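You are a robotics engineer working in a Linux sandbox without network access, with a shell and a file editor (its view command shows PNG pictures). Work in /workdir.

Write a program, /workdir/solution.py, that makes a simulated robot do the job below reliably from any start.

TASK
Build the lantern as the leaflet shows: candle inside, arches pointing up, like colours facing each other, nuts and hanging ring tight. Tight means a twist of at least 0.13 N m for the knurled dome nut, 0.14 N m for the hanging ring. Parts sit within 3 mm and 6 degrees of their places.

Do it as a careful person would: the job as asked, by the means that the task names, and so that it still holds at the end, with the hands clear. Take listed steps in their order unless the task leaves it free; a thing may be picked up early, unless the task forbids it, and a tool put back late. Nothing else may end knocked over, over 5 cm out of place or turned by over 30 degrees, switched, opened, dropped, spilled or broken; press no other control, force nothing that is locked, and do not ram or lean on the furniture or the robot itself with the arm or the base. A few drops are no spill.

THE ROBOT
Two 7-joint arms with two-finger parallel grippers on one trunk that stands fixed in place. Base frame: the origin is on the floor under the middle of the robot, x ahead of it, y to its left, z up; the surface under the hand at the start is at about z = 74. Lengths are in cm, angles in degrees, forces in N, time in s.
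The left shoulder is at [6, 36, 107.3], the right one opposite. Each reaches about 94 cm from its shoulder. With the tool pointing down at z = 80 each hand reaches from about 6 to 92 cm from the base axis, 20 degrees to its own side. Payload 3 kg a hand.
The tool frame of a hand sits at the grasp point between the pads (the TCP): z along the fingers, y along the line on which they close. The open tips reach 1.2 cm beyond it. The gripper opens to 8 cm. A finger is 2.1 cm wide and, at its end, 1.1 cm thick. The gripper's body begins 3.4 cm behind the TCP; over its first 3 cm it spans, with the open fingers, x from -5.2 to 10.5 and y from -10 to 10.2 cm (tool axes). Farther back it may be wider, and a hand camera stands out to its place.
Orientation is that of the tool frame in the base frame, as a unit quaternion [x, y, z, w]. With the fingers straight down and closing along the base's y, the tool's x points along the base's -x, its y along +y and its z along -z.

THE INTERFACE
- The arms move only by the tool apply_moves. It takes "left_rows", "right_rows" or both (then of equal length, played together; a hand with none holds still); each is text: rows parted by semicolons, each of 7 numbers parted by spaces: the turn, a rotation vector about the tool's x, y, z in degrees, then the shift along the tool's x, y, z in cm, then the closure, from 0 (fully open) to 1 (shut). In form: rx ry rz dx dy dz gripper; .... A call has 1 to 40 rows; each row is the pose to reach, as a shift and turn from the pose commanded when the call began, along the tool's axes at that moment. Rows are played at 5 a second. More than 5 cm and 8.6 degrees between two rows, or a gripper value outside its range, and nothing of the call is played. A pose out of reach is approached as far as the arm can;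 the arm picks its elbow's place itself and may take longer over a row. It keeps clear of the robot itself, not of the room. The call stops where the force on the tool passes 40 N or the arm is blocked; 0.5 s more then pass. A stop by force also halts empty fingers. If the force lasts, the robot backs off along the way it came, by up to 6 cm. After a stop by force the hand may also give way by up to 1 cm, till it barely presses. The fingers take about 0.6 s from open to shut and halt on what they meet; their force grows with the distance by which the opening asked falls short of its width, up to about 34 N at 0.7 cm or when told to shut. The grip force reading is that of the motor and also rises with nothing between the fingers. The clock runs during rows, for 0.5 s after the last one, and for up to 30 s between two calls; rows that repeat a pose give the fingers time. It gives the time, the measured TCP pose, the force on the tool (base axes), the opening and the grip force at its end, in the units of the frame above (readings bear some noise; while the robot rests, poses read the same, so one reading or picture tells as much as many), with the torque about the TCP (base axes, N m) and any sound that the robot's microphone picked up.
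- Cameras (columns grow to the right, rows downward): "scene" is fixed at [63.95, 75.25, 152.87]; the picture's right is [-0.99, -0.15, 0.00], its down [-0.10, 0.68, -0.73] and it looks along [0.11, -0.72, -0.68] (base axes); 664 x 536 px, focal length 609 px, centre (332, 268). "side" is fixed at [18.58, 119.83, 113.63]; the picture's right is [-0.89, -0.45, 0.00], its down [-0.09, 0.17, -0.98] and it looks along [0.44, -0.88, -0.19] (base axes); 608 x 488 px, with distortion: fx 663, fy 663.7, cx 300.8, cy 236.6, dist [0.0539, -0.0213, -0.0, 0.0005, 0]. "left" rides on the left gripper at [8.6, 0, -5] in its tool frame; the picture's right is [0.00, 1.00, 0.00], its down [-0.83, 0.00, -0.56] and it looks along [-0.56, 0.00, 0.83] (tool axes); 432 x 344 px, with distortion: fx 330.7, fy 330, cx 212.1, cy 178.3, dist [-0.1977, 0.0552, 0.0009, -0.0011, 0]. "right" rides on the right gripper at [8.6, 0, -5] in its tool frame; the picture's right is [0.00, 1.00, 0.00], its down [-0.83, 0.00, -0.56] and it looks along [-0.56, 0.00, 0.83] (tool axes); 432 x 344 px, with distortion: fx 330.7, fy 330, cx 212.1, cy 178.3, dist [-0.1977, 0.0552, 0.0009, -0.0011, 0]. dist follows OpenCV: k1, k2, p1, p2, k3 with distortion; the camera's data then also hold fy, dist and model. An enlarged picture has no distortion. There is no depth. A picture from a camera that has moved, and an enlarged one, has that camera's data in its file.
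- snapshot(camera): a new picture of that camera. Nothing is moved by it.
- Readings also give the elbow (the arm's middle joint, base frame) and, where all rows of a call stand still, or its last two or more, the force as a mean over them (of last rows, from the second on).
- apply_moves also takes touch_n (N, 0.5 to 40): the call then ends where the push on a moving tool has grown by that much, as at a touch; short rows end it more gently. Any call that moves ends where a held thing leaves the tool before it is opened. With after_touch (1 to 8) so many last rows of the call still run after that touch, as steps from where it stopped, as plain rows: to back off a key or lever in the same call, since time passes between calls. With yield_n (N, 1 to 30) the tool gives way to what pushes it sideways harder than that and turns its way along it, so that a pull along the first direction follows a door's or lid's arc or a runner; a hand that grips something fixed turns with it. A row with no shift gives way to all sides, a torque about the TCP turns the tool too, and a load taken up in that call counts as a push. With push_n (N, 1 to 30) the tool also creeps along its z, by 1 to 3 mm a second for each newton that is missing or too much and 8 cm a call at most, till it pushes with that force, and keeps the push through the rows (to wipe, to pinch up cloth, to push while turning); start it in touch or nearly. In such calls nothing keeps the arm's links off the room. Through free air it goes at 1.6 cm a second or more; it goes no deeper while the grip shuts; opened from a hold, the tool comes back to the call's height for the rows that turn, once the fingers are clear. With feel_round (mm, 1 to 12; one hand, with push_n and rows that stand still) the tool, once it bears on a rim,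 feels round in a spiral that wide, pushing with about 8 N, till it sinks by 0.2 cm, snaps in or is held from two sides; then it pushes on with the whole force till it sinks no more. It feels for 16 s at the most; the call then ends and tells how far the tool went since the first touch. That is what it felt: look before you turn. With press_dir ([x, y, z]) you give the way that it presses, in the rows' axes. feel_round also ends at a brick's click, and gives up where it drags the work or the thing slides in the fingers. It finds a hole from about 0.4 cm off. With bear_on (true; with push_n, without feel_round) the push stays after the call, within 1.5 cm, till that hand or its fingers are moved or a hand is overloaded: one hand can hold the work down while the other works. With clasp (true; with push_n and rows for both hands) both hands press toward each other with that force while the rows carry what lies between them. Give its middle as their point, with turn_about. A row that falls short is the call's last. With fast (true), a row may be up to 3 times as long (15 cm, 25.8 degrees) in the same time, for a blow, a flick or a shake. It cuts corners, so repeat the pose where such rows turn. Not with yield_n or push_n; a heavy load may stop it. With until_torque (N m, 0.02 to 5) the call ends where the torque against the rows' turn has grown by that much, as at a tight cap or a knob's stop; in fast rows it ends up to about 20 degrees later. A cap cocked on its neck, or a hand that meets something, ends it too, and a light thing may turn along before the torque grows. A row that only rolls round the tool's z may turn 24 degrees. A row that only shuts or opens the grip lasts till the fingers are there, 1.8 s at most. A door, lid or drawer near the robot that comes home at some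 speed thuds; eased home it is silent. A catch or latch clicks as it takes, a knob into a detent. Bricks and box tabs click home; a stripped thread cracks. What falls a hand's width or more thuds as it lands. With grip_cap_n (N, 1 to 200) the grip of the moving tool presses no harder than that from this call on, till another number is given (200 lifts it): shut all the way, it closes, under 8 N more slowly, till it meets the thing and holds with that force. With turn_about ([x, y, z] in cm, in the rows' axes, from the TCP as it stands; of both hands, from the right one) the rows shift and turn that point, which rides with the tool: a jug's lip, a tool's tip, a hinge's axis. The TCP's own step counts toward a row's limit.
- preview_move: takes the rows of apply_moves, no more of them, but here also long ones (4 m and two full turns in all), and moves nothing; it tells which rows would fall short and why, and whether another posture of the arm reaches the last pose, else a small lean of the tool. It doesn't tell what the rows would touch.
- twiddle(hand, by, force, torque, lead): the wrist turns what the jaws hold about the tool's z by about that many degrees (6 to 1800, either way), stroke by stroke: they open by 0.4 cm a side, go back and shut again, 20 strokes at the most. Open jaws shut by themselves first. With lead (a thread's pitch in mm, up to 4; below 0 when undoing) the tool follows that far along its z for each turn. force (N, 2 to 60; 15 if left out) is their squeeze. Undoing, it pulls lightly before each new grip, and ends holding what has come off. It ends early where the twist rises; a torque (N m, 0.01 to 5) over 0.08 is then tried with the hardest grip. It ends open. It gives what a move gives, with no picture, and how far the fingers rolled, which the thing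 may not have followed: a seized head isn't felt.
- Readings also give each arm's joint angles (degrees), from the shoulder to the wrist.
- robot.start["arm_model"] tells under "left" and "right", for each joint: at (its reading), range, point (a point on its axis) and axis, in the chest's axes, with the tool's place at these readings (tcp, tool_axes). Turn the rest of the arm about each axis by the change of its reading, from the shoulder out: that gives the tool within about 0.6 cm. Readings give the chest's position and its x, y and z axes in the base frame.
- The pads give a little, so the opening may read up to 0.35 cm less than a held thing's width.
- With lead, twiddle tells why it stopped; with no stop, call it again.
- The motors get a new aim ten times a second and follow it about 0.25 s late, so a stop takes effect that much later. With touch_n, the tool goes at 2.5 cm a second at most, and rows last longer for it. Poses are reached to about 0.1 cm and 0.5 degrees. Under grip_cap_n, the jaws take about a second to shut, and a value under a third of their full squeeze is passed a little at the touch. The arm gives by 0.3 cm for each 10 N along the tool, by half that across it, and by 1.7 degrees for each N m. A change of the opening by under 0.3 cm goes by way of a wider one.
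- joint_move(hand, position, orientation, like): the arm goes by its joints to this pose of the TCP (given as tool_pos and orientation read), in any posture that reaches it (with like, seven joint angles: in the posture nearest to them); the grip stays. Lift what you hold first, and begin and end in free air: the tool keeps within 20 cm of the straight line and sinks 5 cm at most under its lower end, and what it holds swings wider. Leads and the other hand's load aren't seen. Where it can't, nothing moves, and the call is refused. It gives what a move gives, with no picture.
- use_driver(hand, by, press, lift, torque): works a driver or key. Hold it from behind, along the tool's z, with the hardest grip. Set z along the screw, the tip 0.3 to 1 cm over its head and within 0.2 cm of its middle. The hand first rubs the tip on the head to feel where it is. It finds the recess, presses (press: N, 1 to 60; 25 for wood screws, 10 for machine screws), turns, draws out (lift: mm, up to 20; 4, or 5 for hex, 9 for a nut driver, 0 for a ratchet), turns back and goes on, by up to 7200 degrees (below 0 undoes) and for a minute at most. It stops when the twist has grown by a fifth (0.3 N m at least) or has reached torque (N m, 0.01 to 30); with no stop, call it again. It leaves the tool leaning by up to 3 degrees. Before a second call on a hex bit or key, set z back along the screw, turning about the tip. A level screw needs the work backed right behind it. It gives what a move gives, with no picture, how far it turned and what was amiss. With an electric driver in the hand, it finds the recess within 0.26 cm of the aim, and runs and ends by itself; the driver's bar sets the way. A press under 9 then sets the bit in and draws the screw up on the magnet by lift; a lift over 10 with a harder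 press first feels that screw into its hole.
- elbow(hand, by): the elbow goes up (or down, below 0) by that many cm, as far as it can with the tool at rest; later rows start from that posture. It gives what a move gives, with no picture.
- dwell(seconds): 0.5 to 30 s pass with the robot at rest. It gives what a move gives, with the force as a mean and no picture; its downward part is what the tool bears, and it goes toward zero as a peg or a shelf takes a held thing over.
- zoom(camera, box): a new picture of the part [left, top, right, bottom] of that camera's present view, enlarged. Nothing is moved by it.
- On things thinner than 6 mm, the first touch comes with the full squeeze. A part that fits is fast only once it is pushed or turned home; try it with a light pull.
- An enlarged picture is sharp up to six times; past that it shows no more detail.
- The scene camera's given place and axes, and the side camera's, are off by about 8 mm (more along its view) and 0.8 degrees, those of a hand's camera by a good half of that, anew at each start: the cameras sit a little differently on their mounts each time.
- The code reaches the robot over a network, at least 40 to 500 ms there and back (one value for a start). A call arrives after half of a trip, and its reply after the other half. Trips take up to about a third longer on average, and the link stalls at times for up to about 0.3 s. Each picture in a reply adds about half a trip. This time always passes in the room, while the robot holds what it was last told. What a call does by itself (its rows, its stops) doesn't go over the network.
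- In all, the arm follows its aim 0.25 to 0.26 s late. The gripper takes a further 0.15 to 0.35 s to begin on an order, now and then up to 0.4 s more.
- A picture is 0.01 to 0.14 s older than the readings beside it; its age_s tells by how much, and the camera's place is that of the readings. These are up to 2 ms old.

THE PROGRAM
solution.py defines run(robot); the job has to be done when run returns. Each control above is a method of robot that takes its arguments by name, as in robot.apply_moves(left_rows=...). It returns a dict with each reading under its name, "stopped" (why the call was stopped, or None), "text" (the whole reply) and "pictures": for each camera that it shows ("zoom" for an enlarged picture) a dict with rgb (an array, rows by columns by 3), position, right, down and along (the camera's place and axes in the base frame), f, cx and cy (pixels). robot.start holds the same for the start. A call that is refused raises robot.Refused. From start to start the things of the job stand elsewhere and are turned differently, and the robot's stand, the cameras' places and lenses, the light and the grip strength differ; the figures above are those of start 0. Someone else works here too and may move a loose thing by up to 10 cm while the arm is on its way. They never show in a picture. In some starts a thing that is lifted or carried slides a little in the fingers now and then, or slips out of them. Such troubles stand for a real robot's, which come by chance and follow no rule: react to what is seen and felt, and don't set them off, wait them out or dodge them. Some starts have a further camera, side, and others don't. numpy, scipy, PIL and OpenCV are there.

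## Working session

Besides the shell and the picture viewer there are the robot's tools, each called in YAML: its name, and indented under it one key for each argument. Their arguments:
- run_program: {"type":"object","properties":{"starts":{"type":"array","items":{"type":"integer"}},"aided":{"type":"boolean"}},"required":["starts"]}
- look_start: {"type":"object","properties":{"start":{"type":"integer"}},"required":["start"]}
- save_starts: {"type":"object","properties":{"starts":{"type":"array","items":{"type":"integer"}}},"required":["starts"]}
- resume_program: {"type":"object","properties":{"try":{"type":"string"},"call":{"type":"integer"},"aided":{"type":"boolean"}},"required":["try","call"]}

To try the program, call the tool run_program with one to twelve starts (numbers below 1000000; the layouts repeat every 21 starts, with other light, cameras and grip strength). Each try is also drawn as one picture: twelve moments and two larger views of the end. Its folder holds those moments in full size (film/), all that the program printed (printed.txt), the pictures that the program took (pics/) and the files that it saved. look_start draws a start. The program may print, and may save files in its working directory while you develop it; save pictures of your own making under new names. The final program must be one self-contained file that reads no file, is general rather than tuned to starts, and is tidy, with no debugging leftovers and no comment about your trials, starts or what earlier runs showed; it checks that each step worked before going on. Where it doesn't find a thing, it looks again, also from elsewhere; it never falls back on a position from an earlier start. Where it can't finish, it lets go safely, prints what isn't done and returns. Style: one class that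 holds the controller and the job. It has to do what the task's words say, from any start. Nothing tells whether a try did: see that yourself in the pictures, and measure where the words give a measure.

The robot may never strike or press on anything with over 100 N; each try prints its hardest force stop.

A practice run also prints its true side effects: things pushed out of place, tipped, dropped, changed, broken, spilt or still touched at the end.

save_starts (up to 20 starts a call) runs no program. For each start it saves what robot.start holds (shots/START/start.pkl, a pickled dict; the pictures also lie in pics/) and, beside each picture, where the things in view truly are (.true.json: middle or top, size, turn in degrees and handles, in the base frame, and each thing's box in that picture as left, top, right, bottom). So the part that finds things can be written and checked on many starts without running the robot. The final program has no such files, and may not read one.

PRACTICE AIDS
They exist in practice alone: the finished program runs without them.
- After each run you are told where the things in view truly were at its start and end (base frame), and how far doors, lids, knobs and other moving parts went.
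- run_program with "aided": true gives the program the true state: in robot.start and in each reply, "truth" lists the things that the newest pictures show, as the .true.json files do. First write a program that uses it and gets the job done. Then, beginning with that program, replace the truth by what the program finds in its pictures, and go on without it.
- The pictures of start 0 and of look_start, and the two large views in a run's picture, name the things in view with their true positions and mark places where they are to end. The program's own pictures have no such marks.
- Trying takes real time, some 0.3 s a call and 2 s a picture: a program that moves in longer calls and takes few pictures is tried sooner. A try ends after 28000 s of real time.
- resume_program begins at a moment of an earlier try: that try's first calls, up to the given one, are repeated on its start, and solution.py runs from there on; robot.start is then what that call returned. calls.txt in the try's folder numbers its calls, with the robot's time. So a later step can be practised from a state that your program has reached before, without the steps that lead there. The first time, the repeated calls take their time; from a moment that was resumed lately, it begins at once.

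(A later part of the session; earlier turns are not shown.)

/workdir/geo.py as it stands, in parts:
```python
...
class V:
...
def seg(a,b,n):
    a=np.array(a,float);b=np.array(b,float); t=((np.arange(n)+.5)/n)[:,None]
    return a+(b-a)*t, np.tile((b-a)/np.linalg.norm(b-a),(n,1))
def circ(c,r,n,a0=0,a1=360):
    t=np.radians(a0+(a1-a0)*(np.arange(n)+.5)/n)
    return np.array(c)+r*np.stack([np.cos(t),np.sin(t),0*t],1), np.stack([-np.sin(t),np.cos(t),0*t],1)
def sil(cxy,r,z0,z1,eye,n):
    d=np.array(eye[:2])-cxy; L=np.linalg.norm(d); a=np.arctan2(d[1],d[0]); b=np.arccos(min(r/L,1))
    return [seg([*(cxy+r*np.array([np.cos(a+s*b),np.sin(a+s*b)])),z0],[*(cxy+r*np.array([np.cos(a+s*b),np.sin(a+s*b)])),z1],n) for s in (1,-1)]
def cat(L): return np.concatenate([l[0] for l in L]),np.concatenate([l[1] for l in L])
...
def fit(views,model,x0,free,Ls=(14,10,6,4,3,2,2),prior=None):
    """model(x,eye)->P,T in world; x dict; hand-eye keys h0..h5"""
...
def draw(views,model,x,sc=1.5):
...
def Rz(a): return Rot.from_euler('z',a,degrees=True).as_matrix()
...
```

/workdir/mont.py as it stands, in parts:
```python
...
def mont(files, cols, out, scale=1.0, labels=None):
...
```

View /workdir/v/a.png

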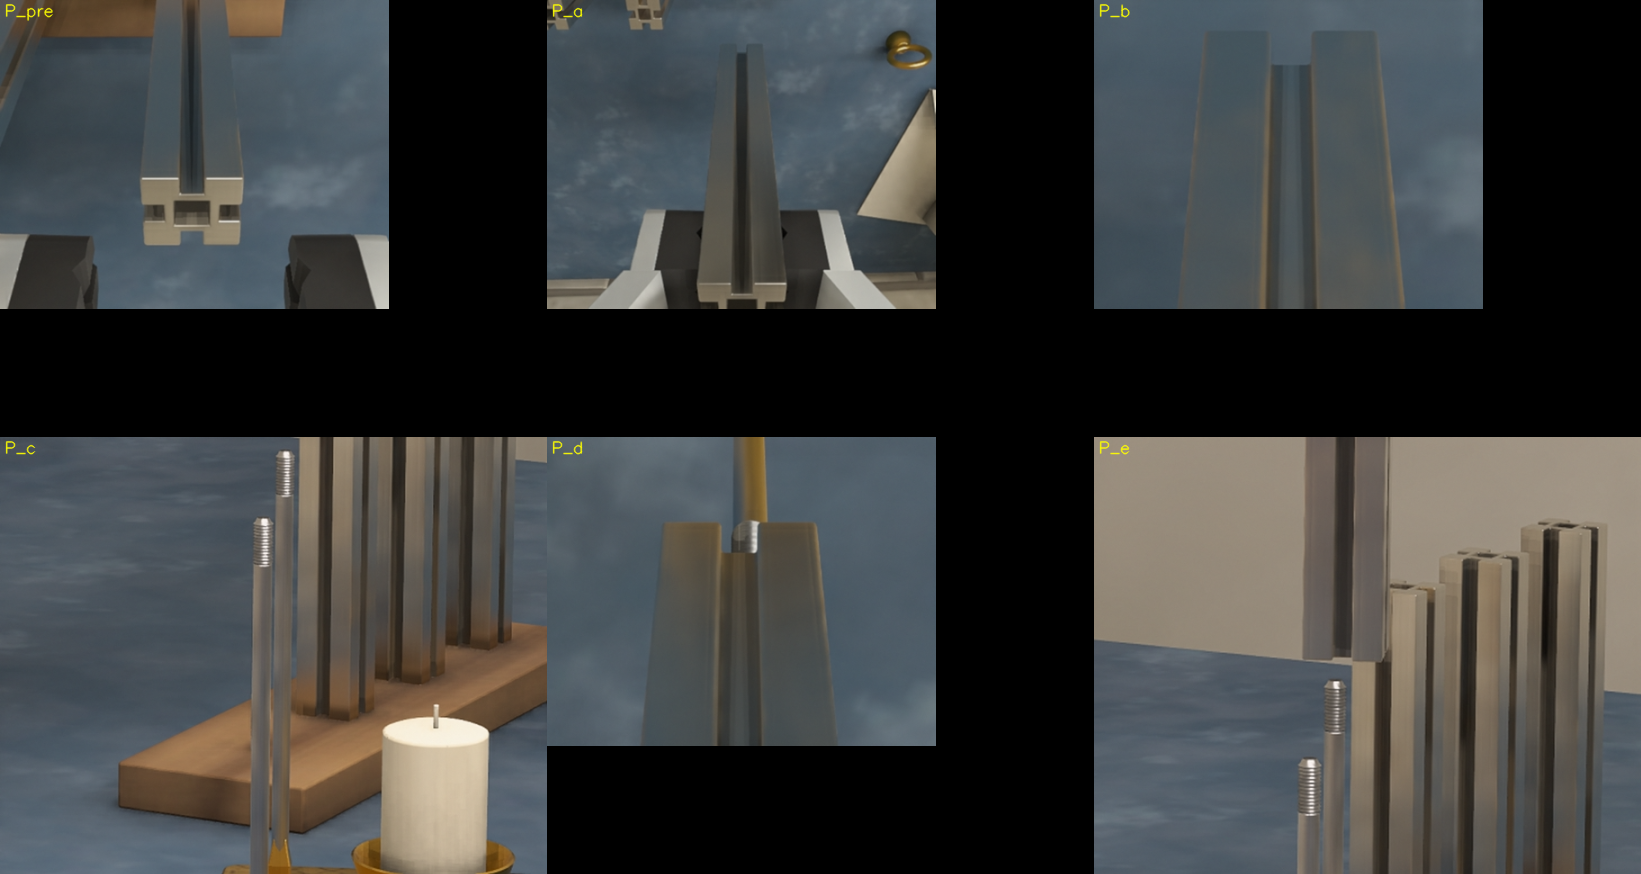

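```bash
cd /workdir; cat > m3.py <<'EOF'
from geo import *; from mont import mont
A='runs/003_start0/';D='runs/004_start0/';E='runs/005_start0/';F='runs/011_start0/'
H=['h%d'%i for i in range(6)]
pr={k:(0,1) for k in H}
@place
def roof(x,eye):
    L=[];h=x['h'];t=x['t']
    for k in range(4):
        R=Rz(90*k); P,T=seg([h,-4.8,t],[h,4.8,t],30); L.append((P@R.T,T@R.T))
        L.append(circ(R@[x['a'],x['a'],t],x['rh'],10))
    L.append(circ([0,0,x['kz']],x['kr'],30))
    L+=sil(np.zeros(2),x['kr'],x['kz']-1.0,x['kz']-.1,eye,6) if np.hypot(*eye[:2])>6 else []
    return L
vs=[V(D+n) for n in ['R0_0','R1_0','R2_0','S2_0','S2_1']]+[V(A+'roof_z200'),V(A+'roof_z80')]
x=dict(x=64.05,y=-33.3,z=74,yaw=0.3,h=5.6,t=0.3,a=4.2,rh=0.3,kz=4.1,kr=1.18,h0=0,h1=.25,h2=0,h3=.17,h4=.2,h5=-.1)
x=fit(vs,roof,x,['x','y','yaw','t','a','rh','kz','kr']+H,Ls=(8,5,3,2,2),prior=pr)
he={k:x[k] for k in H}
def outline(x):
    w,g,d=x['w'],x['g'],x['d']; Q=[]
    for k in range(4):
        R=Rz(90*k)[:2,:2]
        Q+=[R@p for p in ([w,-w],[w,-g],[d,-g],[d,g],[w,g])]
    return Q
@place
def ptop(x,eye):
    Q=outline(x); L=[]
    for i in range(len(Q)):
        a,b=Q[i],Q[(i+1)%len(Q)]; L.append(seg([*(a+.15*(b-a)),x['t']],[*(b+.15*(a-b)),x['t']],4))
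    for k in range(4):
        R=Rz(90*k); P,T=seg([x['b'],-.2,x['t']],[x['b'],.2,x['t']],5); L.append((P@R.T,T@R.T))
    return L
v2=[V(A+'pillartop_z72'),V(A+'pillartop_z200'),V(A+'pillar_z200'),V(A+'pillar_z80')]
y=fit(v2,ptop,dict(he,x=78.5,y=-18.9,z=74,yaw=-2,t=11.9,w=.9,g=.21,d=.5,b=.33),['x','y','yaw'],Ls=(10,6,4))
y=fit(v2,ptop,y,['x','y','yaw','t','w','g','d','b'],Ls=(5,3,2))
o=draw(v2[:1],ptop,y,1)
y2=fit([V(F+'P_pre'),V(A+'pillar_z200'),V(A+'pillartop_z200')],ptop,dict(y,x=78.7,y=-13.7),['x','y','yaw'],Ls=(10,6,4,2))
o+=draw([V(F+'P_pre')],ptop,y2,1)
def held(x,eye,v):
    R=Rz(x['yaw'])@Rot.from_euler('xy',[x['rx'],x['ry']],degrees=True).as_matrix(); o=np.array([x['x'],x['y'],x['z']])
    w,g,d=y['w'],y['g'],y['d']; L=[]
    for s in (1,-1):
        L+=[seg([-w,s*w,0.2],[-w,s*w,10.3],40),seg([-w,s*g,0.2],[-w,s*g,10.3],40)]
        for z in (0,10.5): L+=[seg([-w,s*(g+.05),z],[-w,s*(w-.05),z],10)]
    for z in (0,10.5): L+=[seg([-d,-g*.7,z],[-d,g*.7,z],6)]
    P,T=cat(L); return P@R.T+o,T@R.T
v3=[V(F+'P_a'),V(F+'P_b')]
z=fit(v3,held,dict(he,x=78.78,y=-13.67,z=100.57-9.6,yaw=-2,rx=0,ry=0),['x','y','z','yaw','rx','ry'],Ls=(14,10,6,4,3,2))
o+=draw(v3,held,z,1)
mont(o,4,'v/a.png')
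EOF
python3 m3.py
```

```text
median px 0.213 inl 0.93 1066
{'x': '64.044+-0.001', 'y': '-33.301+-0.001', 'yaw': '0.210+-0.041', 't': '0.204+-0.003', 'a': '4.206+-0.002', 'rh': '0.305+-0.002', 'kz': '4.056+-0.003', 'kr': '1.200+-0.001', 'h0': '0.009+-0.013', 'h1': '0.190+-0.008', 'h2': '-0.019+-0.004', 'h3': '0.022+-0.018', 'h4': '0.189+-0.030', 'h5': '-0.032+-0.032'}
median px 0.611 inl 0.64 333
{'x': '78.380+-0.003', 'y': '-18.880+-0.002', 'yaw': '-1.603+-0.184'}
median px 0.35 inl 0.9 330
{'x': '78.456+-0.006', 'y': '-18.878+-0.001', 'yaw': '-1.601+-0.110', 't': '11.737+-0.013', 'w': '0.898+-0.002', 'g': '0.215+-0.002', 'd': '0.495+-0.003', 'b': '0.323+-0.002'}
median px 0.408 inl 0.81 300
{'x': '78.598+-0.003', 'y': '-13.668+-0.003', 'yaw': '-1.684+-0.239'}
median px 0.31 inl 0.91 288
{'x': '78.785+-0.005', 'y': '-13.649+-0.002', 'z': '90.711+-0.011', 'yaw': '-1.742+-0.108', 'rx': '0.165+-0.018', 'ry': '0.284+-0.071'}
```

View /workdir/v/a.png

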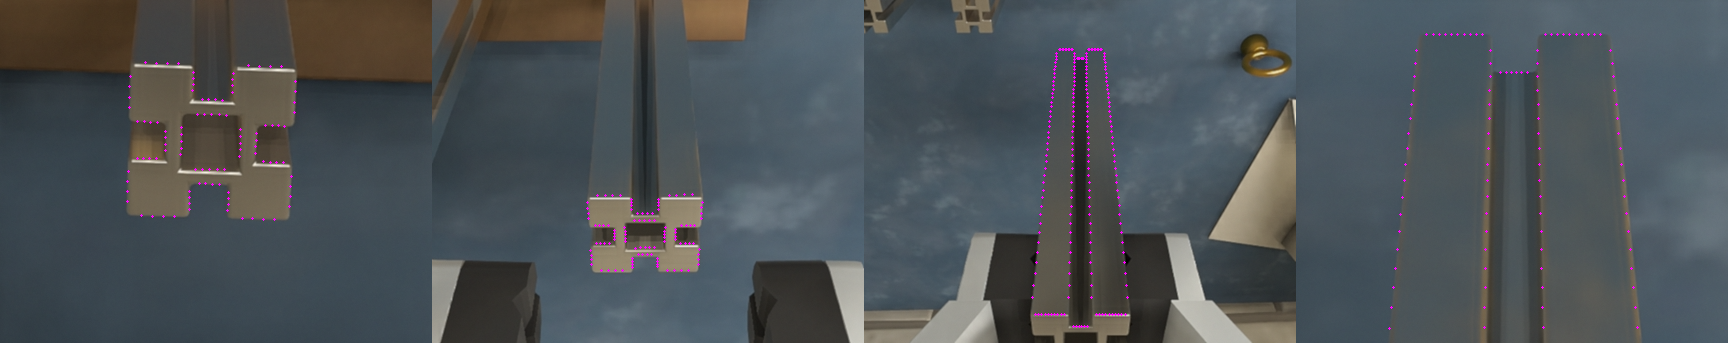

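```bash
cd /workdir && ls -la && cat lib1.py && cat geo.py && cat dev1.py && cat mont.py
```

```text
total 80
drwxr-xr-x  7 agent agent  4096 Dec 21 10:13 .
drwxr-xr-x 22 root  root   4096 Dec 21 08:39 ..
-rw-r--r--  1 agent agent   972 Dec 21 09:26 dev1.py
-rw-r--r--  1 agent agent  4088 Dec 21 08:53 geo.py
-rw-r--r--  1 agent agent  2062 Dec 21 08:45 lib0.py
-rw-r--r--  1 agent agent  4417 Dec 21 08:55 lib1.py
-rw-r--r--  1 agent agent  1577 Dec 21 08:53 m1.py
-rw-r--r--  1 agent agent  2964 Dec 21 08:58 m2.py
-rw-r--r--  1 agent agent  2405 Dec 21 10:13 m3.py
-rw-r--r--  1 agent agent   810 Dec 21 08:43 mont.py
drwxr-xr-x  2 agent agent  4096 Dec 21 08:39 pics
drwxr-xr-x 11 agent agent  4096 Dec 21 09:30 runs
drwxr-xr-x 25 agent agent  4096 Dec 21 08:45 shots
-rw-r--r--  1 agent agent 11033 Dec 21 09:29 solution.py
drwxr-xr-x  3 agent agent  4096 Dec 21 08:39 start0
drwxr-xr-x  2 agent agent  4096 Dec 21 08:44 v
-rw-r--r--  1 agent agent   416 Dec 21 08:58 x0.pkl
import numpy as np, cv2, json, pickle
from scipy.spatial.transform import Rotation as Rot
DOWN=np.array([[-1.,0,0],[0,1,0],[0,0,-1]])
def Rz(a): return Rot.from_euler('z',a,degrees=True).as_matrix()
def Ry(a): return Rot.from_euler('y',a,degrees=True).as_matrix()
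def Rx(a): return Rot.from_euler('x',a,degrees=True).as_matrix()
def att(yaw,pitch=0,roll=0): return Rz(yaw)@Ry(-pitch)@Rx(roll)@DOWN
np.set_printoptions(precision=2,suppress=True,linewidth=160)
class B:
    def __init__(s,robot):
        s.r=robot; s.o=dict(robot.start); s.g={'left':0.,'right':0.}
        s.cmd={}
        for h in s.g:
            p,R=s.pose(h); M=R@DOWN.T
            y,pi,ro=Rot.from_matrix(M).as_euler('ZYX',degrees=True)
            az=np.degrees(np.arctan2(p[1]-(36 if h=='left' else -36),p[0]-6)); j7=s.o[h+'_joint angles'][6]
            est=az+(j7 if h=='left' else -j7); y+=360*round((est-y)/360)
            s.cmd[h]=(p,np.array([y,-pi,ro]))
            s.g[h]=1. if s.o[h+'_finger_force']>3 else 1-s.o[h+'_width']/8 if s.o[h+'_width']<7.9 else 0.
    def upd(s,o):
        s.o.update(o); return o
    def pose(s,h):
        return np.array(s.o[h+'_tool_pos'],float), Rot.from_quat(s.o[h+'_orientation']).as_matrix()
    def sync(s,h):
        p,R=s.pose(h); y,pi,ro=Rot.from_matrix(R@DOWN.T).as_euler('ZYX',degrees=True)
        y+=360*round((s.cmd[h][1][0]-y)/360); s.cmd[h]=(p,np.array([y,-pi,ro]))
    def go(s,h,p=None,a=None,w=None,step=4.0,ang=7.5,hold=0,d=None,**kw):
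        p0,a0=s.cmd[h]; R0=att(*a0)
        p=p0 if p is None else np.array(p,float)
        if d is not None: p=p+d
        a=a0 if a is None else np.array((list(np.atleast_1d(a))+[0,0])[:3],float)
        if w is not None: s.g[h]=1-w/8
        n=int(max(1,np.ceil(np.linalg.norm(p-p0)/step),np.ceil(np.linalg.norm(a-a0)/ang)))
        if n+hold>40 or abs(a-a0).max()>170:
            s.go(h,(p+p0)/2,(a+a0)/2,step=step,ang=ang,**kw); return s.go(h,p,a,step=step,ang=ang,hold=hold,**kw)
        rows=[list(Rot.from_matrix(R0.T@att(*(a0+(a-a0)*k/n))).as_rotvec(degrees=True))+list(R0.T@(p-p0)*k/n)+[s.g[h]] for k in range(1,n+1)]
        rows+= [rows[-1]]*hold
        t='; '.join(' '.join('%.4f'%v for v in r) for r in rows)
        o=s.upd(s.r.apply_moves(**{h+'_rows':t},**kw))
        s.cmd[h]=(p,a)
        if o['stopped'] or 'push_n' in kw or 'yield_n' in kw: s.sync(h)
        return o
    def say(s,h,tag=''):
        p,R=s.pose(h); c,a=s.cmd[h]; o=s.o
        extra=[l for l in o['text'].split('\n') if not l.startswith(('left_','right_','chest','time_s','left joints','right joints'))]
        print('%-10s t%.0f'%(tag,o['time_s']),p,'e',p-c,Rot.from_matrix(R@att(*a).T).as_rotvec(degrees=True),'F',o[h+'_ft_force'],'T',o[h+'_wrist_torque'],'w',o[h+'_width'],o[h+'_finger_force'],*extra)
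    def save(s,name,pic):
        cv2.imwrite(name+'.png',pic['rgb'][:,:,::-1])
        json.dump({k:(np.asarray(v).tolist() if not isinstance(v,str) else v) for k,v in pic.items() if k!='rgb'},open(name+'.json','w'))
    def snap(s,c,name):
        o=s.r.snapshot(camera=c); s.save(name,o['pictures'][c]); return o['pictures'][c]
    def zoom(s,c,box,name):
        o=s.r.zoom(camera=c,box=[int(b) for b in box]); s.save(name,o['pictures']['zoom']); return o['pictures']['zoom']
    def shot(s,h,t,w,name):
        if h in s.g:
            q,Q=s.pose(h); W,H=432,344
            pic=dict(position=q+Q@[8.6,0,-5],right=Q@[0,1,0],down=Q@[-0.8275,0,-0.5615],along=Q@[-0.5615,0,0.8275],f=330.7,cx=212.1,cy=178.3,dist=[-0.1977,0.0552,0.0009,-0.0011,0])
        else: pic=s.fixed[h]; H,W=pic['rgb'].shape[:2]
        u,v=proj(pic,t)[0]; hh=w*H/W
        u=np.clip(u,w/2,W-w/2); v=np.clip(v,hh/2,H-hh/2)
        return s.zoom(h,[u-w/2,v-hh/2,u+w/2,v+hh/2],name)
    def look(s,h,target,dist,a,name=None,shots=()):
        R=att(*a); p=np.array(target)-R@np.array([-0.56,0,0.83])*dist-R@np.array([8.6,0,-5])
        s.go(h,p,a,hold=2); s.say(h,name or 'look')
        for k,(t,w) in enumerate(shots): s.shot(h,t,w,name+'_%d'%k)
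def proj(pic,P):
    P=np.atleast_2d(np.array(P,float))-np.array(pic['position'])
    x=P@np.array(pic['right']);y=P@np.array(pic['down']);z=P@np.array(pic['along'])
    x=x/z;y=y/z
    if 'dist' in pic:
        k1,k2,p1,p2,k3=pic['dist']; r2=x*x+y*y; k=1+k1*r2+k2*r2*r2+k3*r2**3
        x,y=x*k+2*p1*x*y+p2*(r2+2*x*x), y*k+p1*(r2+2*y*y)+2*p2*x*y
    return np.stack([pic['f']*x+pic['cx'],pic.get('fy',pic['f'])*y+pic['cy']],1)
import numpy as np, cv2, json
from scipy.spatial.transform import Rotation as Rot
from scipy.optimize import least_squares
from scipy.ndimage import map_coordinates, gaussian_filter1d
class V:
    def __init__(s,name,hand=None):
        j=json.load(open(name+'.json')); s.name=name
        s.img=cv2.imread(name+'.png')[:,:,::-1].astype(np.float32)
        s.c=np.array(j['position']); M=np.array([j['right'],j['down'],j['along']]).T
        s.R=Rot.from_matrix(M).as_matrix(); s.f=j['f']; s.cx=j['cx']; s.cy=j['cy']; s.hand=hand
    def cam(s,he):
        return s.c+s.R@he[:3], s.R@Rot.from_rotvec(he[3:6],degrees=True).as_matrix()
    def proj(s,P,he=np.zeros(6)):
        c,R=s.cam(he); X=(np.atleast_2d(P)-c)@R
        return X[:,:2]/X[:,2:]*s.f+[s.cx,s.cy]
def seg(a,b,n):
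    a=np.array(a,float);b=np.array(b,float); t=((np.arange(n)+.5)/n)[:,None]
    return a+(b-a)*t, np.tile((b-a)/np.linalg.norm(b-a),(n,1))
def circ(c,r,n,a0=0,a1=360):
    t=np.radians(a0+(a1-a0)*(np.arange(n)+.5)/n)
    return np.array(c)+r*np.stack([np.cos(t),np.sin(t),0*t],1), np.stack([-np.sin(t),np.cos(t),0*t],1)
def sil(cxy,r,z0,z1,eye,n):
    d=np.array(eye[:2])-cxy; L=np.linalg.norm(d); a=np.arctan2(d[1],d[0]); b=np.arccos(min(r/L,1))
    return [seg([*(cxy+r*np.array([np.cos(a+s*b),np.sin(a+s*b)])),z0],[*(cxy+r*np.array([np.cos(a+s*b),np.sin(a+s*b)])),z1],n) for s in (1,-1)]
def cat(L): return np.concatenate([l[0] for l in L]),np.concatenate([l[1] for l in L])
def search(img,uv,t,L):
    n=np.stack([-t[:,1],t[:,0]],1); s=np.arange(-L-2,L+2.01,0.5)
    prof=0
    for k in (-2,-1,0,1,2):
        p=uv[:,None]+s[None,:,None]*n[:,None]+k*t[:,None]
        prof=prof+cv2.remap(img,p[...,0].astype(np.float32),p[...,1].astype(np.float32),cv2.INTER_LINEAR,borderMode=cv2.BORDER_REPLICATE)/5
    g=np.linalg.norm(gaussian_filter1d(prof,1.4,axis=1,order=1),axis=2)*2
    w=g*np.exp(-0.5*(s/L)**2); w[:,:4]=0; w[:,-4:]=0
    pk=(g>=np.roll(g,1,1))&(g>=np.roll(g,-1,1)); w=w*pk
    i=np.clip(w.argmax(1),1,len(s)-2); r=np.arange(len(i))
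    a,b,c=g[r,i-1],g[r,i],g[r,i+1]; d=s[i]+0.5*0.5*(a-c)/np.minimum(a-2*b+c,-1e-6)
    H,W=img.shape[:2]
    ok=(w.max(1)>2.5)&(uv[:,0]>3)&(uv[:,1]>3)&(uv[:,0]<W-4)&(uv[:,1]<H-4)
    return uv+d[:,None]*n,n,ok
def fit(views,model,x0,free,Ls=(14,10,6,4,3,2,2),prior=None):
    """model(x,eye)->P,T in world; x dict; hand-eye keys h0..h5"""
    x=dict(x0)
    he=lambda x,v: np.array([x.get((v.hand or '')+'h%d'%i,0) for i in range(6)])
    for L in Ls:
        M=[]
        for v in views:
            eye=v.cam(he(x,v))[0]; P,T=model(x,eye,v); uv=v.proj(P,he(x,v)); t=v.proj(P+0.01*T,he(x,v))-uv; t/=np.linalg.norm(t,axis=1)[:,None]
            M.append((eye,)+search(v.img,uv,t,L))
        def res(a):
            y=dict(x); y.update(zip(free,a)); o=[]
            for v,(eye,q,n,ok) in zip(views,M):
                P,T=model(y,eye,v); o.append(((v.proj(P,he(y,v))-q)*n).sum(1)[ok])
            for k,(m,sg) in (prior or {}).items(): o.append([(y[k]-m)/sg])
            return np.concatenate(o)
        r=least_squares(res,[x[k] for k in free],loss='cauchy',f_scale=max(L/6,0.35))
        x.update(zip(free,r.x))
    e=r.fun; J=r.jac; sd=np.sqrt(np.diag(np.linalg.pinv(J.T@J)))*np.median(abs(e))*1.5
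    print('median px',np.median(abs(e)).round(3),'inl',(abs(e)<1).mean().round(2),len(e)); print({k:'%.3f+-%.3f'%(x[k],s_) for k,s_ in zip(free,sd)})
    return x
def draw(views,model,x,sc=1.5):
    out=[]
    for v in views:
        he=np.array([x.get((v.hand or '')+'h%d'%i,0) for i in range(6)])
        P,T=model(x,v.cam(he)[0],v); uv=v.proj(P,he)
        im=cv2.resize(v.img[:,:,::-1].astype(np.uint8),None,fx=sc,fy=sc,interpolation=cv2.INTER_CUBIC)
        for p in (uv+.5)*sc-.5:
            if abs(p).max()<1e4: cv2.circle(im,(int(round(p[0])),int(round(p[1]))),1,(255,0,255),-1)
        out.append(im)
    return out
def Rz(a): return Rot.from_euler('z',a,degrees=True).as_matrix()
def place(f):
    def g(x,eye,v):
        R=Rz(x['yaw']); o=np.array([x['x'],x['y'],x['z']])
        P,T=cat(f(x,R.T@(eye-o)))
        return P@R.T+o,T@R.T
    return g
HE={'left':dict(h0=-.2,h1=.402,h2=-.534,h3=.155,h4=.024,h5=.093),'right':dict(h0=0,h1=.25,h2=0,h3=.17,h4=.2,h5=-.1)}
@place
def basem(x,eye):
    L=[]
    for k in range(4):
        R=Rz(90*k); P,T=seg([5.8,-4.8,1.52],[5.8,4.8,1.52],30); L.append((P@R.T,T@R.T))
        L+=sil((R@[4.21,4.21,0])[:2],.22,3.5,12.9,eye,20)
    return L
def truth(b,name):
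    b.upd(b.r.snapshot(camera='side'))
    return [t for t in b.o['truth'] if name in t['name']]
def fit_base(b,h,tag):
    t=truth(b,'base')[0]; c=[*t['centre'][:2],80]
    b.look(h,c,30,(-30,0,0),tag+'a',[(c,240)]); b.look(h,c,30,(-110,0,0),tag+'b',[(c,240)])
    x=fit([V(tag+'a_0'),V(tag+'b_0')],basem,dict(HE[h],x=c[0],y=c[1],z=74,yaw=t['yaw']),['x','y','yaw'],Ls=(8,5,3,2))
    return np.array([x['x'],x['y'],0]),(x['yaw']+45)%90-45
def fine(b,h,p,tol=0.04):
    for i in range(5):
        e=np.array(p[:2])-b.pose(h)[0][:2]
        if np.linalg.norm(e)<tol: break
        b.go(h,d=[*e,0])
    b.say(h,'fine%d'%i)
import sys, cv2, numpy as np
def mont(files, cols, out, scale=1.0, labels=None):
    ims=[cv2.imread(f) if isinstance(f,str) else f for f in files]
    ims=[cv2.resize(i,None,fx=scale,fy=scale,interpolation=cv2.INTER_AREA if scale<1 else cv2.INTER_CUBIC) for i in ims]
    h=max(i.shape[0] for i in ims); w=max(i.shape[1] for i in ims)
    rows=(len(ims)+cols-1)//cols
    M=np.zeros((rows*h,cols*w,3),np.uint8)
    for k,i in enumerate(ims):
        r,c=divmod(k,cols)
        M[r*h:r*h+i.shape[0],c*w:c*w+i.shape[1]]=i
        if labels: cv2.putText(M,str(labels[k]),(c*w+4,r*h+16),0,0.55,(0,255,255),1,cv2.LINE_AA)
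    cv2.imwrite(out,M)
if __name__=='__main__':
    out=sys.argv[1]; cols=int(sys.argv[2]); sc=float(sys.argv[3]); fs=sys.argv[4:]
    mont(fs,cols,out,sc,[f.split('/')[-1][:-4] for f in fs])
```

```bash
cd /workdir && ls runs; ls shots/0 shots/0/pics; cat shots/0/pics/000_scene.true.json | head -150; cat m3.py
```

```text
003_start0
004_start0
005_start0
006_start0
007_start0
008_start0
009_start0
010_start0
011_start0
shots/0:
pics
start.pkl

shots/0/pics:
000_left.json
000_left.png
000_left.true.json
000_right.json
000_right.png
000_right.true.json
000_scene.json
000_scene.png
000_scene.true.json
000_side.json
000_side.png
000_side.true.json
{"time_s": 0.0, "things": [{"name": "lantern base", "centre": [70.5, 2.1, 80.6], "size": [11.6, 11.6, 13.3], "yaw": -77.0, "tilt": 0, "foot_top_z": [74.0, 87.3], "box": [325, 222, 398, 320]}, {"name": "grooved pillar", "centre": [78.7, -13.7, 80.6], "size": [1.8, 1.8, 10.5], "yaw": -92.0, "tilt": 0, "foot_top_z": [75.4, 85.9], "box": [321, 182, 333, 232]}, {"name": "grooved pillar", "centre": [78.5, -18.9, 80.6], "size": [1.8, 1.8, 10.5], "yaw": -92.0, "tilt": 0, "foot_top_z": [75.4, 85.9], "box": [326, 165, 337, 215]}, {"name": "grooved pillar", "centre": [78.3, -24.1, 80.6], "size": [1.8, 1.8, 10.5], "yaw": -92.0, "tilt": 0, "foot_top_z": [75.4, 85.9], "box": [331, 150, 341, 199]}, {"name": "grooved pillar", "centre": [78.2, -29.3, 80.6], "size": [1.8, 1.8, 10.5], "yaw": -92.0, "tilt": 0, "foot_top_z": [75.4, 85.9], "box": [335, 136, 346, 184]}, {"name": "red glazed panel", "centre": [82.4, 37.8, 80.0], "size": [7.3, 0.3, 10.4], "yaw": -24.0, "tilt": 0, "foot_top_z": [74.8, 85.2], "box": [211, 420, 265, 484]}, {"name": "green glazed panel", "centre": [78.6, 29.0, 80.0], "size": [7.3, 0.3, 10.4], "yaw": -24.0, "tilt": 0, "foot_top_z":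 [74.8, 85.2], "box": [257, 367, 305, 428]}, {"name": "red glazed panel", "centre": [80.5, 33.4, 80.0], "size": [7.3, 0.3, 10.4], "yaw": -24.0, "tilt": 0, "foot_top_z": [74.8, 85.2], "box": [235, 392, 285, 455]}, {"name": "green glazed panel", "centre": [76.7, 24.6, 80.0], "size": [7.3, 0.3, 10.4], "yaw": -24.0, "tilt": 0, "foot_top_z": [74.8, 85.2], "box": [277, 343, 323, 403]}, {"name": "candle cup", "centre": [63.9, 14.1, 75.0], "size": [4.2, 4.2, 2.1], "yaw": -67.0, "tilt": 0, "foot_top_z": [74.0, 76.1], "box": [380, 337, 406, 364]}, {"name": "candle", "centre": [81.4, 9.0, 76.5], "size": [2.7, 2.7, 5.0], "yaw": -107.0, "tilt": 0, "foot_top_z": [74.0, 79.0], "box": [282, 294, 299, 325]}, {"name": "lantern roof", "centre": [64.1, -33.3, 76.5], "size": [11.2, 11.2, 5.0], "yaw": -90.0, "tilt": 0, "foot_top_z": [74.0, 79.0], "box": [380, 161, 415, 196]}, {"name": "knurled dome nut", "centre": [61.0, -12.8, 75.0], "size": [1.8, 1.8, 2.0], "yaw": -84.0, "tilt": 0, "foot_top_z": [74.0, 76.0], "box": [413, 237, 423, 248]}, {"name": "knurled dome nut", "centre": [71.8, -24.6, 75.0], "size": [1.8, 1.8, 2.0], "yaw": -87.0, "tilt": 0, "foot_top_z": [74.0, 76.0], "box": [364, 194, 373, 205]}, {"name": "knurled dome nut", "centre": [65.4, -10.2, 75.0], "size": [1.8, 1.8, 2.0], "yaw": -55.0, "tilt": 0, "foot_top_z": [74.0, 76.0], "box": [389, 244, 399, 255]}, {"name": "knurled dome nut", "centre": [64.2, -21.6, 75.0], "size": [1.8, 1.8, 2.0], "yaw": -118.0, "tilt": 0, "foot_top_z": [74.0, 76.0], "box": [400, 212, 409, 217]}]}from geo import *; from mont import mont
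A='runs/003_start0/';D='runs/004_start0/';E='runs/005_start0/';F='runs/011_start0/'
H=['h%d'%i for i in range(6)]
pr={k:(0,1) for k in H}
@place
def roof(x,eye):
    L=[];h=x['h'];t=x['t']
    for k in range(4):
        R=Rz(90*k); P,T=seg([h,-4.8,t],[h,4.8,t],30); L.append((P@R.T,T@R.T))
        L.append(circ(R@[x['a'],x['a'],t],x['rh'],10))
    L.append(circ([0,0,x['kz']],x['kr'],30))
    L+=sil(np.zeros(2),x['kr'],x['kz']-1.0,x['kz']-.1,eye,6) if np.hypot(*eye[:2])>6 else []
    return L
vs=[V(D+n) for n in ['R0_0','R1_0','R2_0','S2_0','S2_1']]+[V(A+'roof_z200'),V(A+'roof_z80')]
x=dict(x=64.05,y=-33.3,z=74,yaw=0.3,h=5.6,t=0.3,a=4.2,rh=0.3,kz=4.1,kr=1.18,h0=0,h1=.25,h2=0,h3=.17,h4=.2,h5=-.1)
x=fit(vs,roof,x,['x','y','yaw','t','a','rh','kz','kr']+H,Ls=(8,5,3,2,2),prior=pr)
he={k:x[k] for k in H}
def outline(x):
    w,g,d=x['w'],x['g'],x['d']; Q=[]
    for k in range(4):
        R=Rz(90*k)[:2,:2]
        Q+=[R@p for p in ([w,-w],[w,-g],[d,-g],[d,g],[w,g])]
    return Q
@place
def ptop(x,eye):
    Q=outline(x); L=[]
    for i in range(len(Q)):
        a,b=Q[i],Q[(i+1)%len(Q)]; L.append(seg([*(a+.15*(b-a)),x['t']],[*(b+.15*(a-b)),x['t']],4))
    for k in range(4):
        R=Rz(90*k); P,T=seg([x['b'],-.2,x['t']],[x['b'],.2,x['t']],5); L.append((P@R.T,T@R.T))
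    return L
v2=[V(A+'pillartop_z72'),V(A+'pillartop_z200'),V(A+'pillar_z200'),V(A+'pillar_z80')]
y=fit(v2,ptop,dict(he,x=78.5,y=-18.9,z=74,yaw=-2,t=11.9,w=.9,g=.21,d=.5,b=.33),['x','y','yaw'],Ls=(10,6,4))
y=fit(v2,ptop,y,['x','y','yaw','t','w','g','d','b'],Ls=(5,3,2))
o=draw(v2[:1],ptop,y,1)
y2=fit([V(F+'P_pre'),V(A+'pillar_z200'),V(A+'pillartop_z200')],ptop,dict(y,x=78.7,y=-13.7),['x','y','yaw'],Ls=(10,6,4,2))
o+=draw([V(F+'P_pre')],ptop,y2,1)
def held(x,eye,v):
    R=Rz(x['yaw'])@Rot.from_euler('xy',[x['rx'],x['ry']],degrees=True).as_matrix(); o=np.array([x['x'],x['y'],x['z']])
    w,g,d=y['w'],y['g'],y['d']; L=[]
    for s in (1,-1):
        L+=[seg([-w,s*w,0.2],[-w,s*w,10.3],40),seg([-w,s*g,0.2],[-w,s*g,10.3],40)]
        for z in (0,10.5): L+=[seg([-w,s*(g+.05),z],[-w,s*(w-.05),z],10)]
    for z in (0,10.5): L+=[seg([-d,-g*.7,z],[-d,g*.7,z],6)]
    P,T=cat(L); return P@R.T+o,T@R.T
v3=[V(F+'P_a'),V(F+'P_b')]
z=fit(v3,held,dict(he,x=78.78,y=-13.67,z=100.57-9.6,yaw=-2,rx=0,ry=0),['x','y','z','yaw','rx','ry'],Ls=(14,10,6,4,3,2))
o+=draw(v3,held,z,1)
mont(o,4,'v/a.png')
```

View /workdir/start0/pics/000_scene.png

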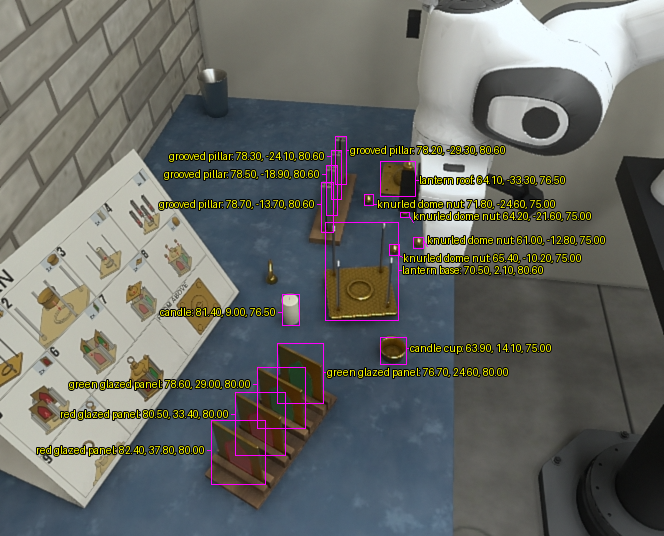

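```bash
cd /workdir && python3 mont.py v/a.png 2 1 shots/0/pics/000_left.png shots/0/pics/000_right.png shots/0/pics/000_side.png shots/3/pics/000_scene.png; tail -60 solution.py; cat runs/011_start0/printed.txt | head -60
```

```text
            if abs(p).max()<1e4: cv2.circle(im,(int(round(p[0])),int(round(p[1]))),1,(255,0,255),-1)
        out.append(im)
    return out
def Rz(a): return Rot.from_euler('z',a,degrees=True).as_matrix()
def place(f):
    def g(x,eye,v):
        R=Rz(x['yaw']); o=np.array([x['x'],x['y'],x['z']])
        P,T=cat(f(x,R.T@(eye-o)))
        return P@R.T+o,T@R.T
    return g
HE={'left':dict(h0=-.2,h1=.402,h2=-.534,h3=.155,h4=.024,h5=.093),'right':dict(h0=0,h1=.25,h2=0,h3=.17,h4=.2,h5=-.1)}
@place
def basem(x,eye):
    L=[]
    for k in range(4):
        R=Rz(90*k); P,T=seg([5.8,-4.8,1.52],[5.8,4.8,1.52],30); L.append((P@R.T,T@R.T))
        L+=sil((R@[4.21,4.21,0])[:2],.22,3.5,12.9,eye,20)
    return L
def truth(b,name):
    b.upd(b.r.snapshot(camera='side'))
    return [t for t in b.o['truth'] if name in t['name']]
def fit_base(b,h,tag):
    t=truth(b,'base')[0]; c=[*t['centre'][:2],80]
    b.look(h,c,30,(-30,0,0),tag+'a',[(c,240)]); b.look(h,c,30,(-110,0,0),tag+'b',[(c,240)])
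    x=fit([V(tag+'a_0'),V(tag+'b_0')],basem,dict(HE[h],x=c[0],y=c[1],z=74,yaw=t['yaw']),['x','y','yaw'],Ls=(8,5,3,2))
    return np.array([x['x'],x['y'],0]),(x['yaw']+45)%90-45
def fine(b,h,p,tol=0.04):
    for i in range(5):
        e=np.array(p[:2])-b.pose(h)[0][:2]
        if np.linalg.norm(e)<tol: break
        b.go(h,d=[*e,0])
    b.say(h,'fine%d'%i)
def run(robot):
    b=B(robot); b.fixed=pickle.load(open('/workdir/shots/0/start.pkl','rb'))['pictures']
    bx=np.array([66.716,1.647,0]); yb=18.79
    h='right'
    P=[(78.69,-13.7),(78.51,-18.9),(78.33,-24.1),(78.15,-29.3)]
    offs=[(0,0),(0,0.12),(0.0,-.2),(0,0)]
    for i,k in enumerate((0,1,3,2)):
        c=P[i]
        b.go(h,[*c,100],-2,w=3.2); b.go(h,[*c,88],step=3)
        if i==0: b.shot(h,[*c,84],200,'P_pre')
        b.go(h,[*c,85.0],step=1,touch_n=3); fine(b,h,c)
        b.go(h,w=0,hold=3,grip_cap_n=200); b.say(h,'grip')
        b.go(h,d=[0,0,4],step=.5,hold=1); b.say(h,'lift'); b.go(h,d=[0,0,11.5],step=2,hold=1); b.say(h,'lift')
        p=b.pose(h)[0]
        if i==0: b.shot(h,p-[0,0,3],300,'P_a'); b.shot(h,p-[0,0,9],80,'P_b'); b.shot('side',[*c,78],70,'P_c')
        rod=bx+Rz(yb+90*k-90)@[4.2,4.2,0]
        t=rod+Rz(yb)@[*offs[i],0]
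        b.go(h,t+[0,0,100],yb,step=2); b.go(h,t+[0,0,97.5],step=1); fine(b,h,t)
        if i==0: b.shot(h,rod+[0,0,87.5],90,'P_d'); b.shot('side',rod+[0,0,87.5],60,'P_e')
        b.go(h,d=[0,0,-2],step=.2,touch_n=2.5); b.say(h,'in')
        if b.o['stopped']:
            b.go(h,d=[0,0,1]); b.go(h,rod+[0,0,97.5]); fine(b,h,rod); b.go(h,d=[0,0,-2],step=.2,touch_n=2.5); b.say(h,'in2')
        b.go(h,rod+[0,0,87.5],step=.5,touch_n=4); b.say(h,'down')
        b.go(h,rod+[0,0,84.5],step=.2,touch_n=5); b.say(h,'seat')
        b.go(h,w=3.2,hold=3); b.go(h,d=[0,0,15],step=2)
    print(truth(b,'pillar'))
    b.look(h,bx+[0,0,86],20,(yb,-25,0),'P_f',[(bx+[0,0,86],260)])
    b.go(h,[52,-40,104],0)
fine1      t112 [ 78.71 -13.72  84.99] e [-0.12 -0.08 -0.01] [0.12 0.11 0.05] F [0.9, -0.1, 0.2] T [0.04, 0.02, 0.04] w 3.15 0.1
grip       t114 [ 78.71 -13.73  84.98] e [-0.12 -0.09 -0.02] [0.12 0.11 0.05] F [0.1, -0.2, -1.0] T [-0.03, 0.0, 0.01] w 1.78 33.8
lift       t116 [ 78.78 -13.71  89.02] e [-0.05 -0.07  0.02] [0.12 0.11 0.05] F [0.5, -0.1, -1.0] T [-0.03, 0.02, 0.0] w 1.78 34.1
lift       t119 [ 78.78 -13.67 100.57] e [-0.05 -0.03  0.07] [0.12 0.11 0.05] F [-0.1, 1.1, -0.2] T [0.02, -0.01, 0.0] w 1.78 34.4
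fine1      t125 [72.05 -0.95 97.41] e [-0.08 -0.05 -0.09] [-0.11 -0.02 -0.03] F [0.1, -0.2, -0.5] T [-0.01, 0.02, 0.0] w 1.78 34.0
in         t128 [72.05 -1.   96.84] e [0. 0. 0.] [ 0. -0.  0.] F [-0.5, -0.2, -0.5] T [0.0, -0.02, -0.02] w 1.78 34.0 stopped in row 6 (right hand): the force on the tool changed by as much as was asked; the commanded pose now lies on the row's line, as far along as the tool got
fine1      t131 [72.02 -1.   97.6 ] e [0.03 0.1  0.1 ] [ 0.13 -0.09  0.  ] F [-1.0, -0.2, -1.8] T [-0.01, 0.0, 0.02] w 1.78 33.6
in2        t133 [72.   -0.98 96.82] e [0. 0. 0.] [ 0. -0.  0.] F [0.2, -0.6, -0.4] T [0.01, 0.0, 0.02] w 1.78 33.9 stopped in row 5 (right hand): the force on the tool changed by as much as was asked; the commanded pose now lies on the row's line, as far along as the tool got
down       t134 [71.99 -0.98 96.82] e [0. 0. 0.] [ 0. -0.  0.] F [0.3, -0.7, 0.4] T [0.02, -0.07, -0.01] w 1.78 34.5 stopped in row 2 (right hand): the force on the tool changed by as much as was asked; the commanded pose now lies on the row's line, as far along as the tool got
Traceback (most recent call last):
  File "solution.py", line 195, in run
    b.go(h,rod+[0,0,84.5],step=.2,touch_n=5); b.say(h,'seat')
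    ~~~~^^^^^^^^^^^^^^^^^^^^^^^^^^^^^^^^^^^^
  File "solution.py", line 35, in go
    s.go(h,(p+p0)/2,(a+a0)/2,step=step,ang=ang,**kw); return s.go(h,p,a,step=step,ang=ang,hold=hold,**kw)
                                                             ~~~~^^^^^^^^^^^^^^^^^^^^^^^^^^^^^^^^^^^^^^^^
  File "solution.py", line 35, in go
    s.go(h,(p+p0)/2,(a+a0)/2,step=step,ang=ang,**kw); return s.go(h,p,a,step=step,ang=ang,hold=hold,**kw)
                                                             ~~~~^^^^^^^^^^^^^^^^^^^^^^^^^^^^^^^^^^^^^^^^
  File "solution.py", line 35, in go
    s.go(h,(p+p0)/2,(a+a0)/2,step=step,ang=ang,**kw); return s.go(h,p,a,step=step,ang=ang,hold=hold,**kw)
                                                             ~~~~^^^^^^^^^^^^^^^^^^^^^^^^^^^^^^^^^^^^^^^^
  File "solution.py", line 39, in go
    o=s.upd(s.r.apply_moves(**{h+'_rows':t},**kw))
            ~~~~~~~~~~~~~~~^^^^^^^^^^^^^^^^^^^^^^
RecursionError: maximum recursion depth exceeded
```

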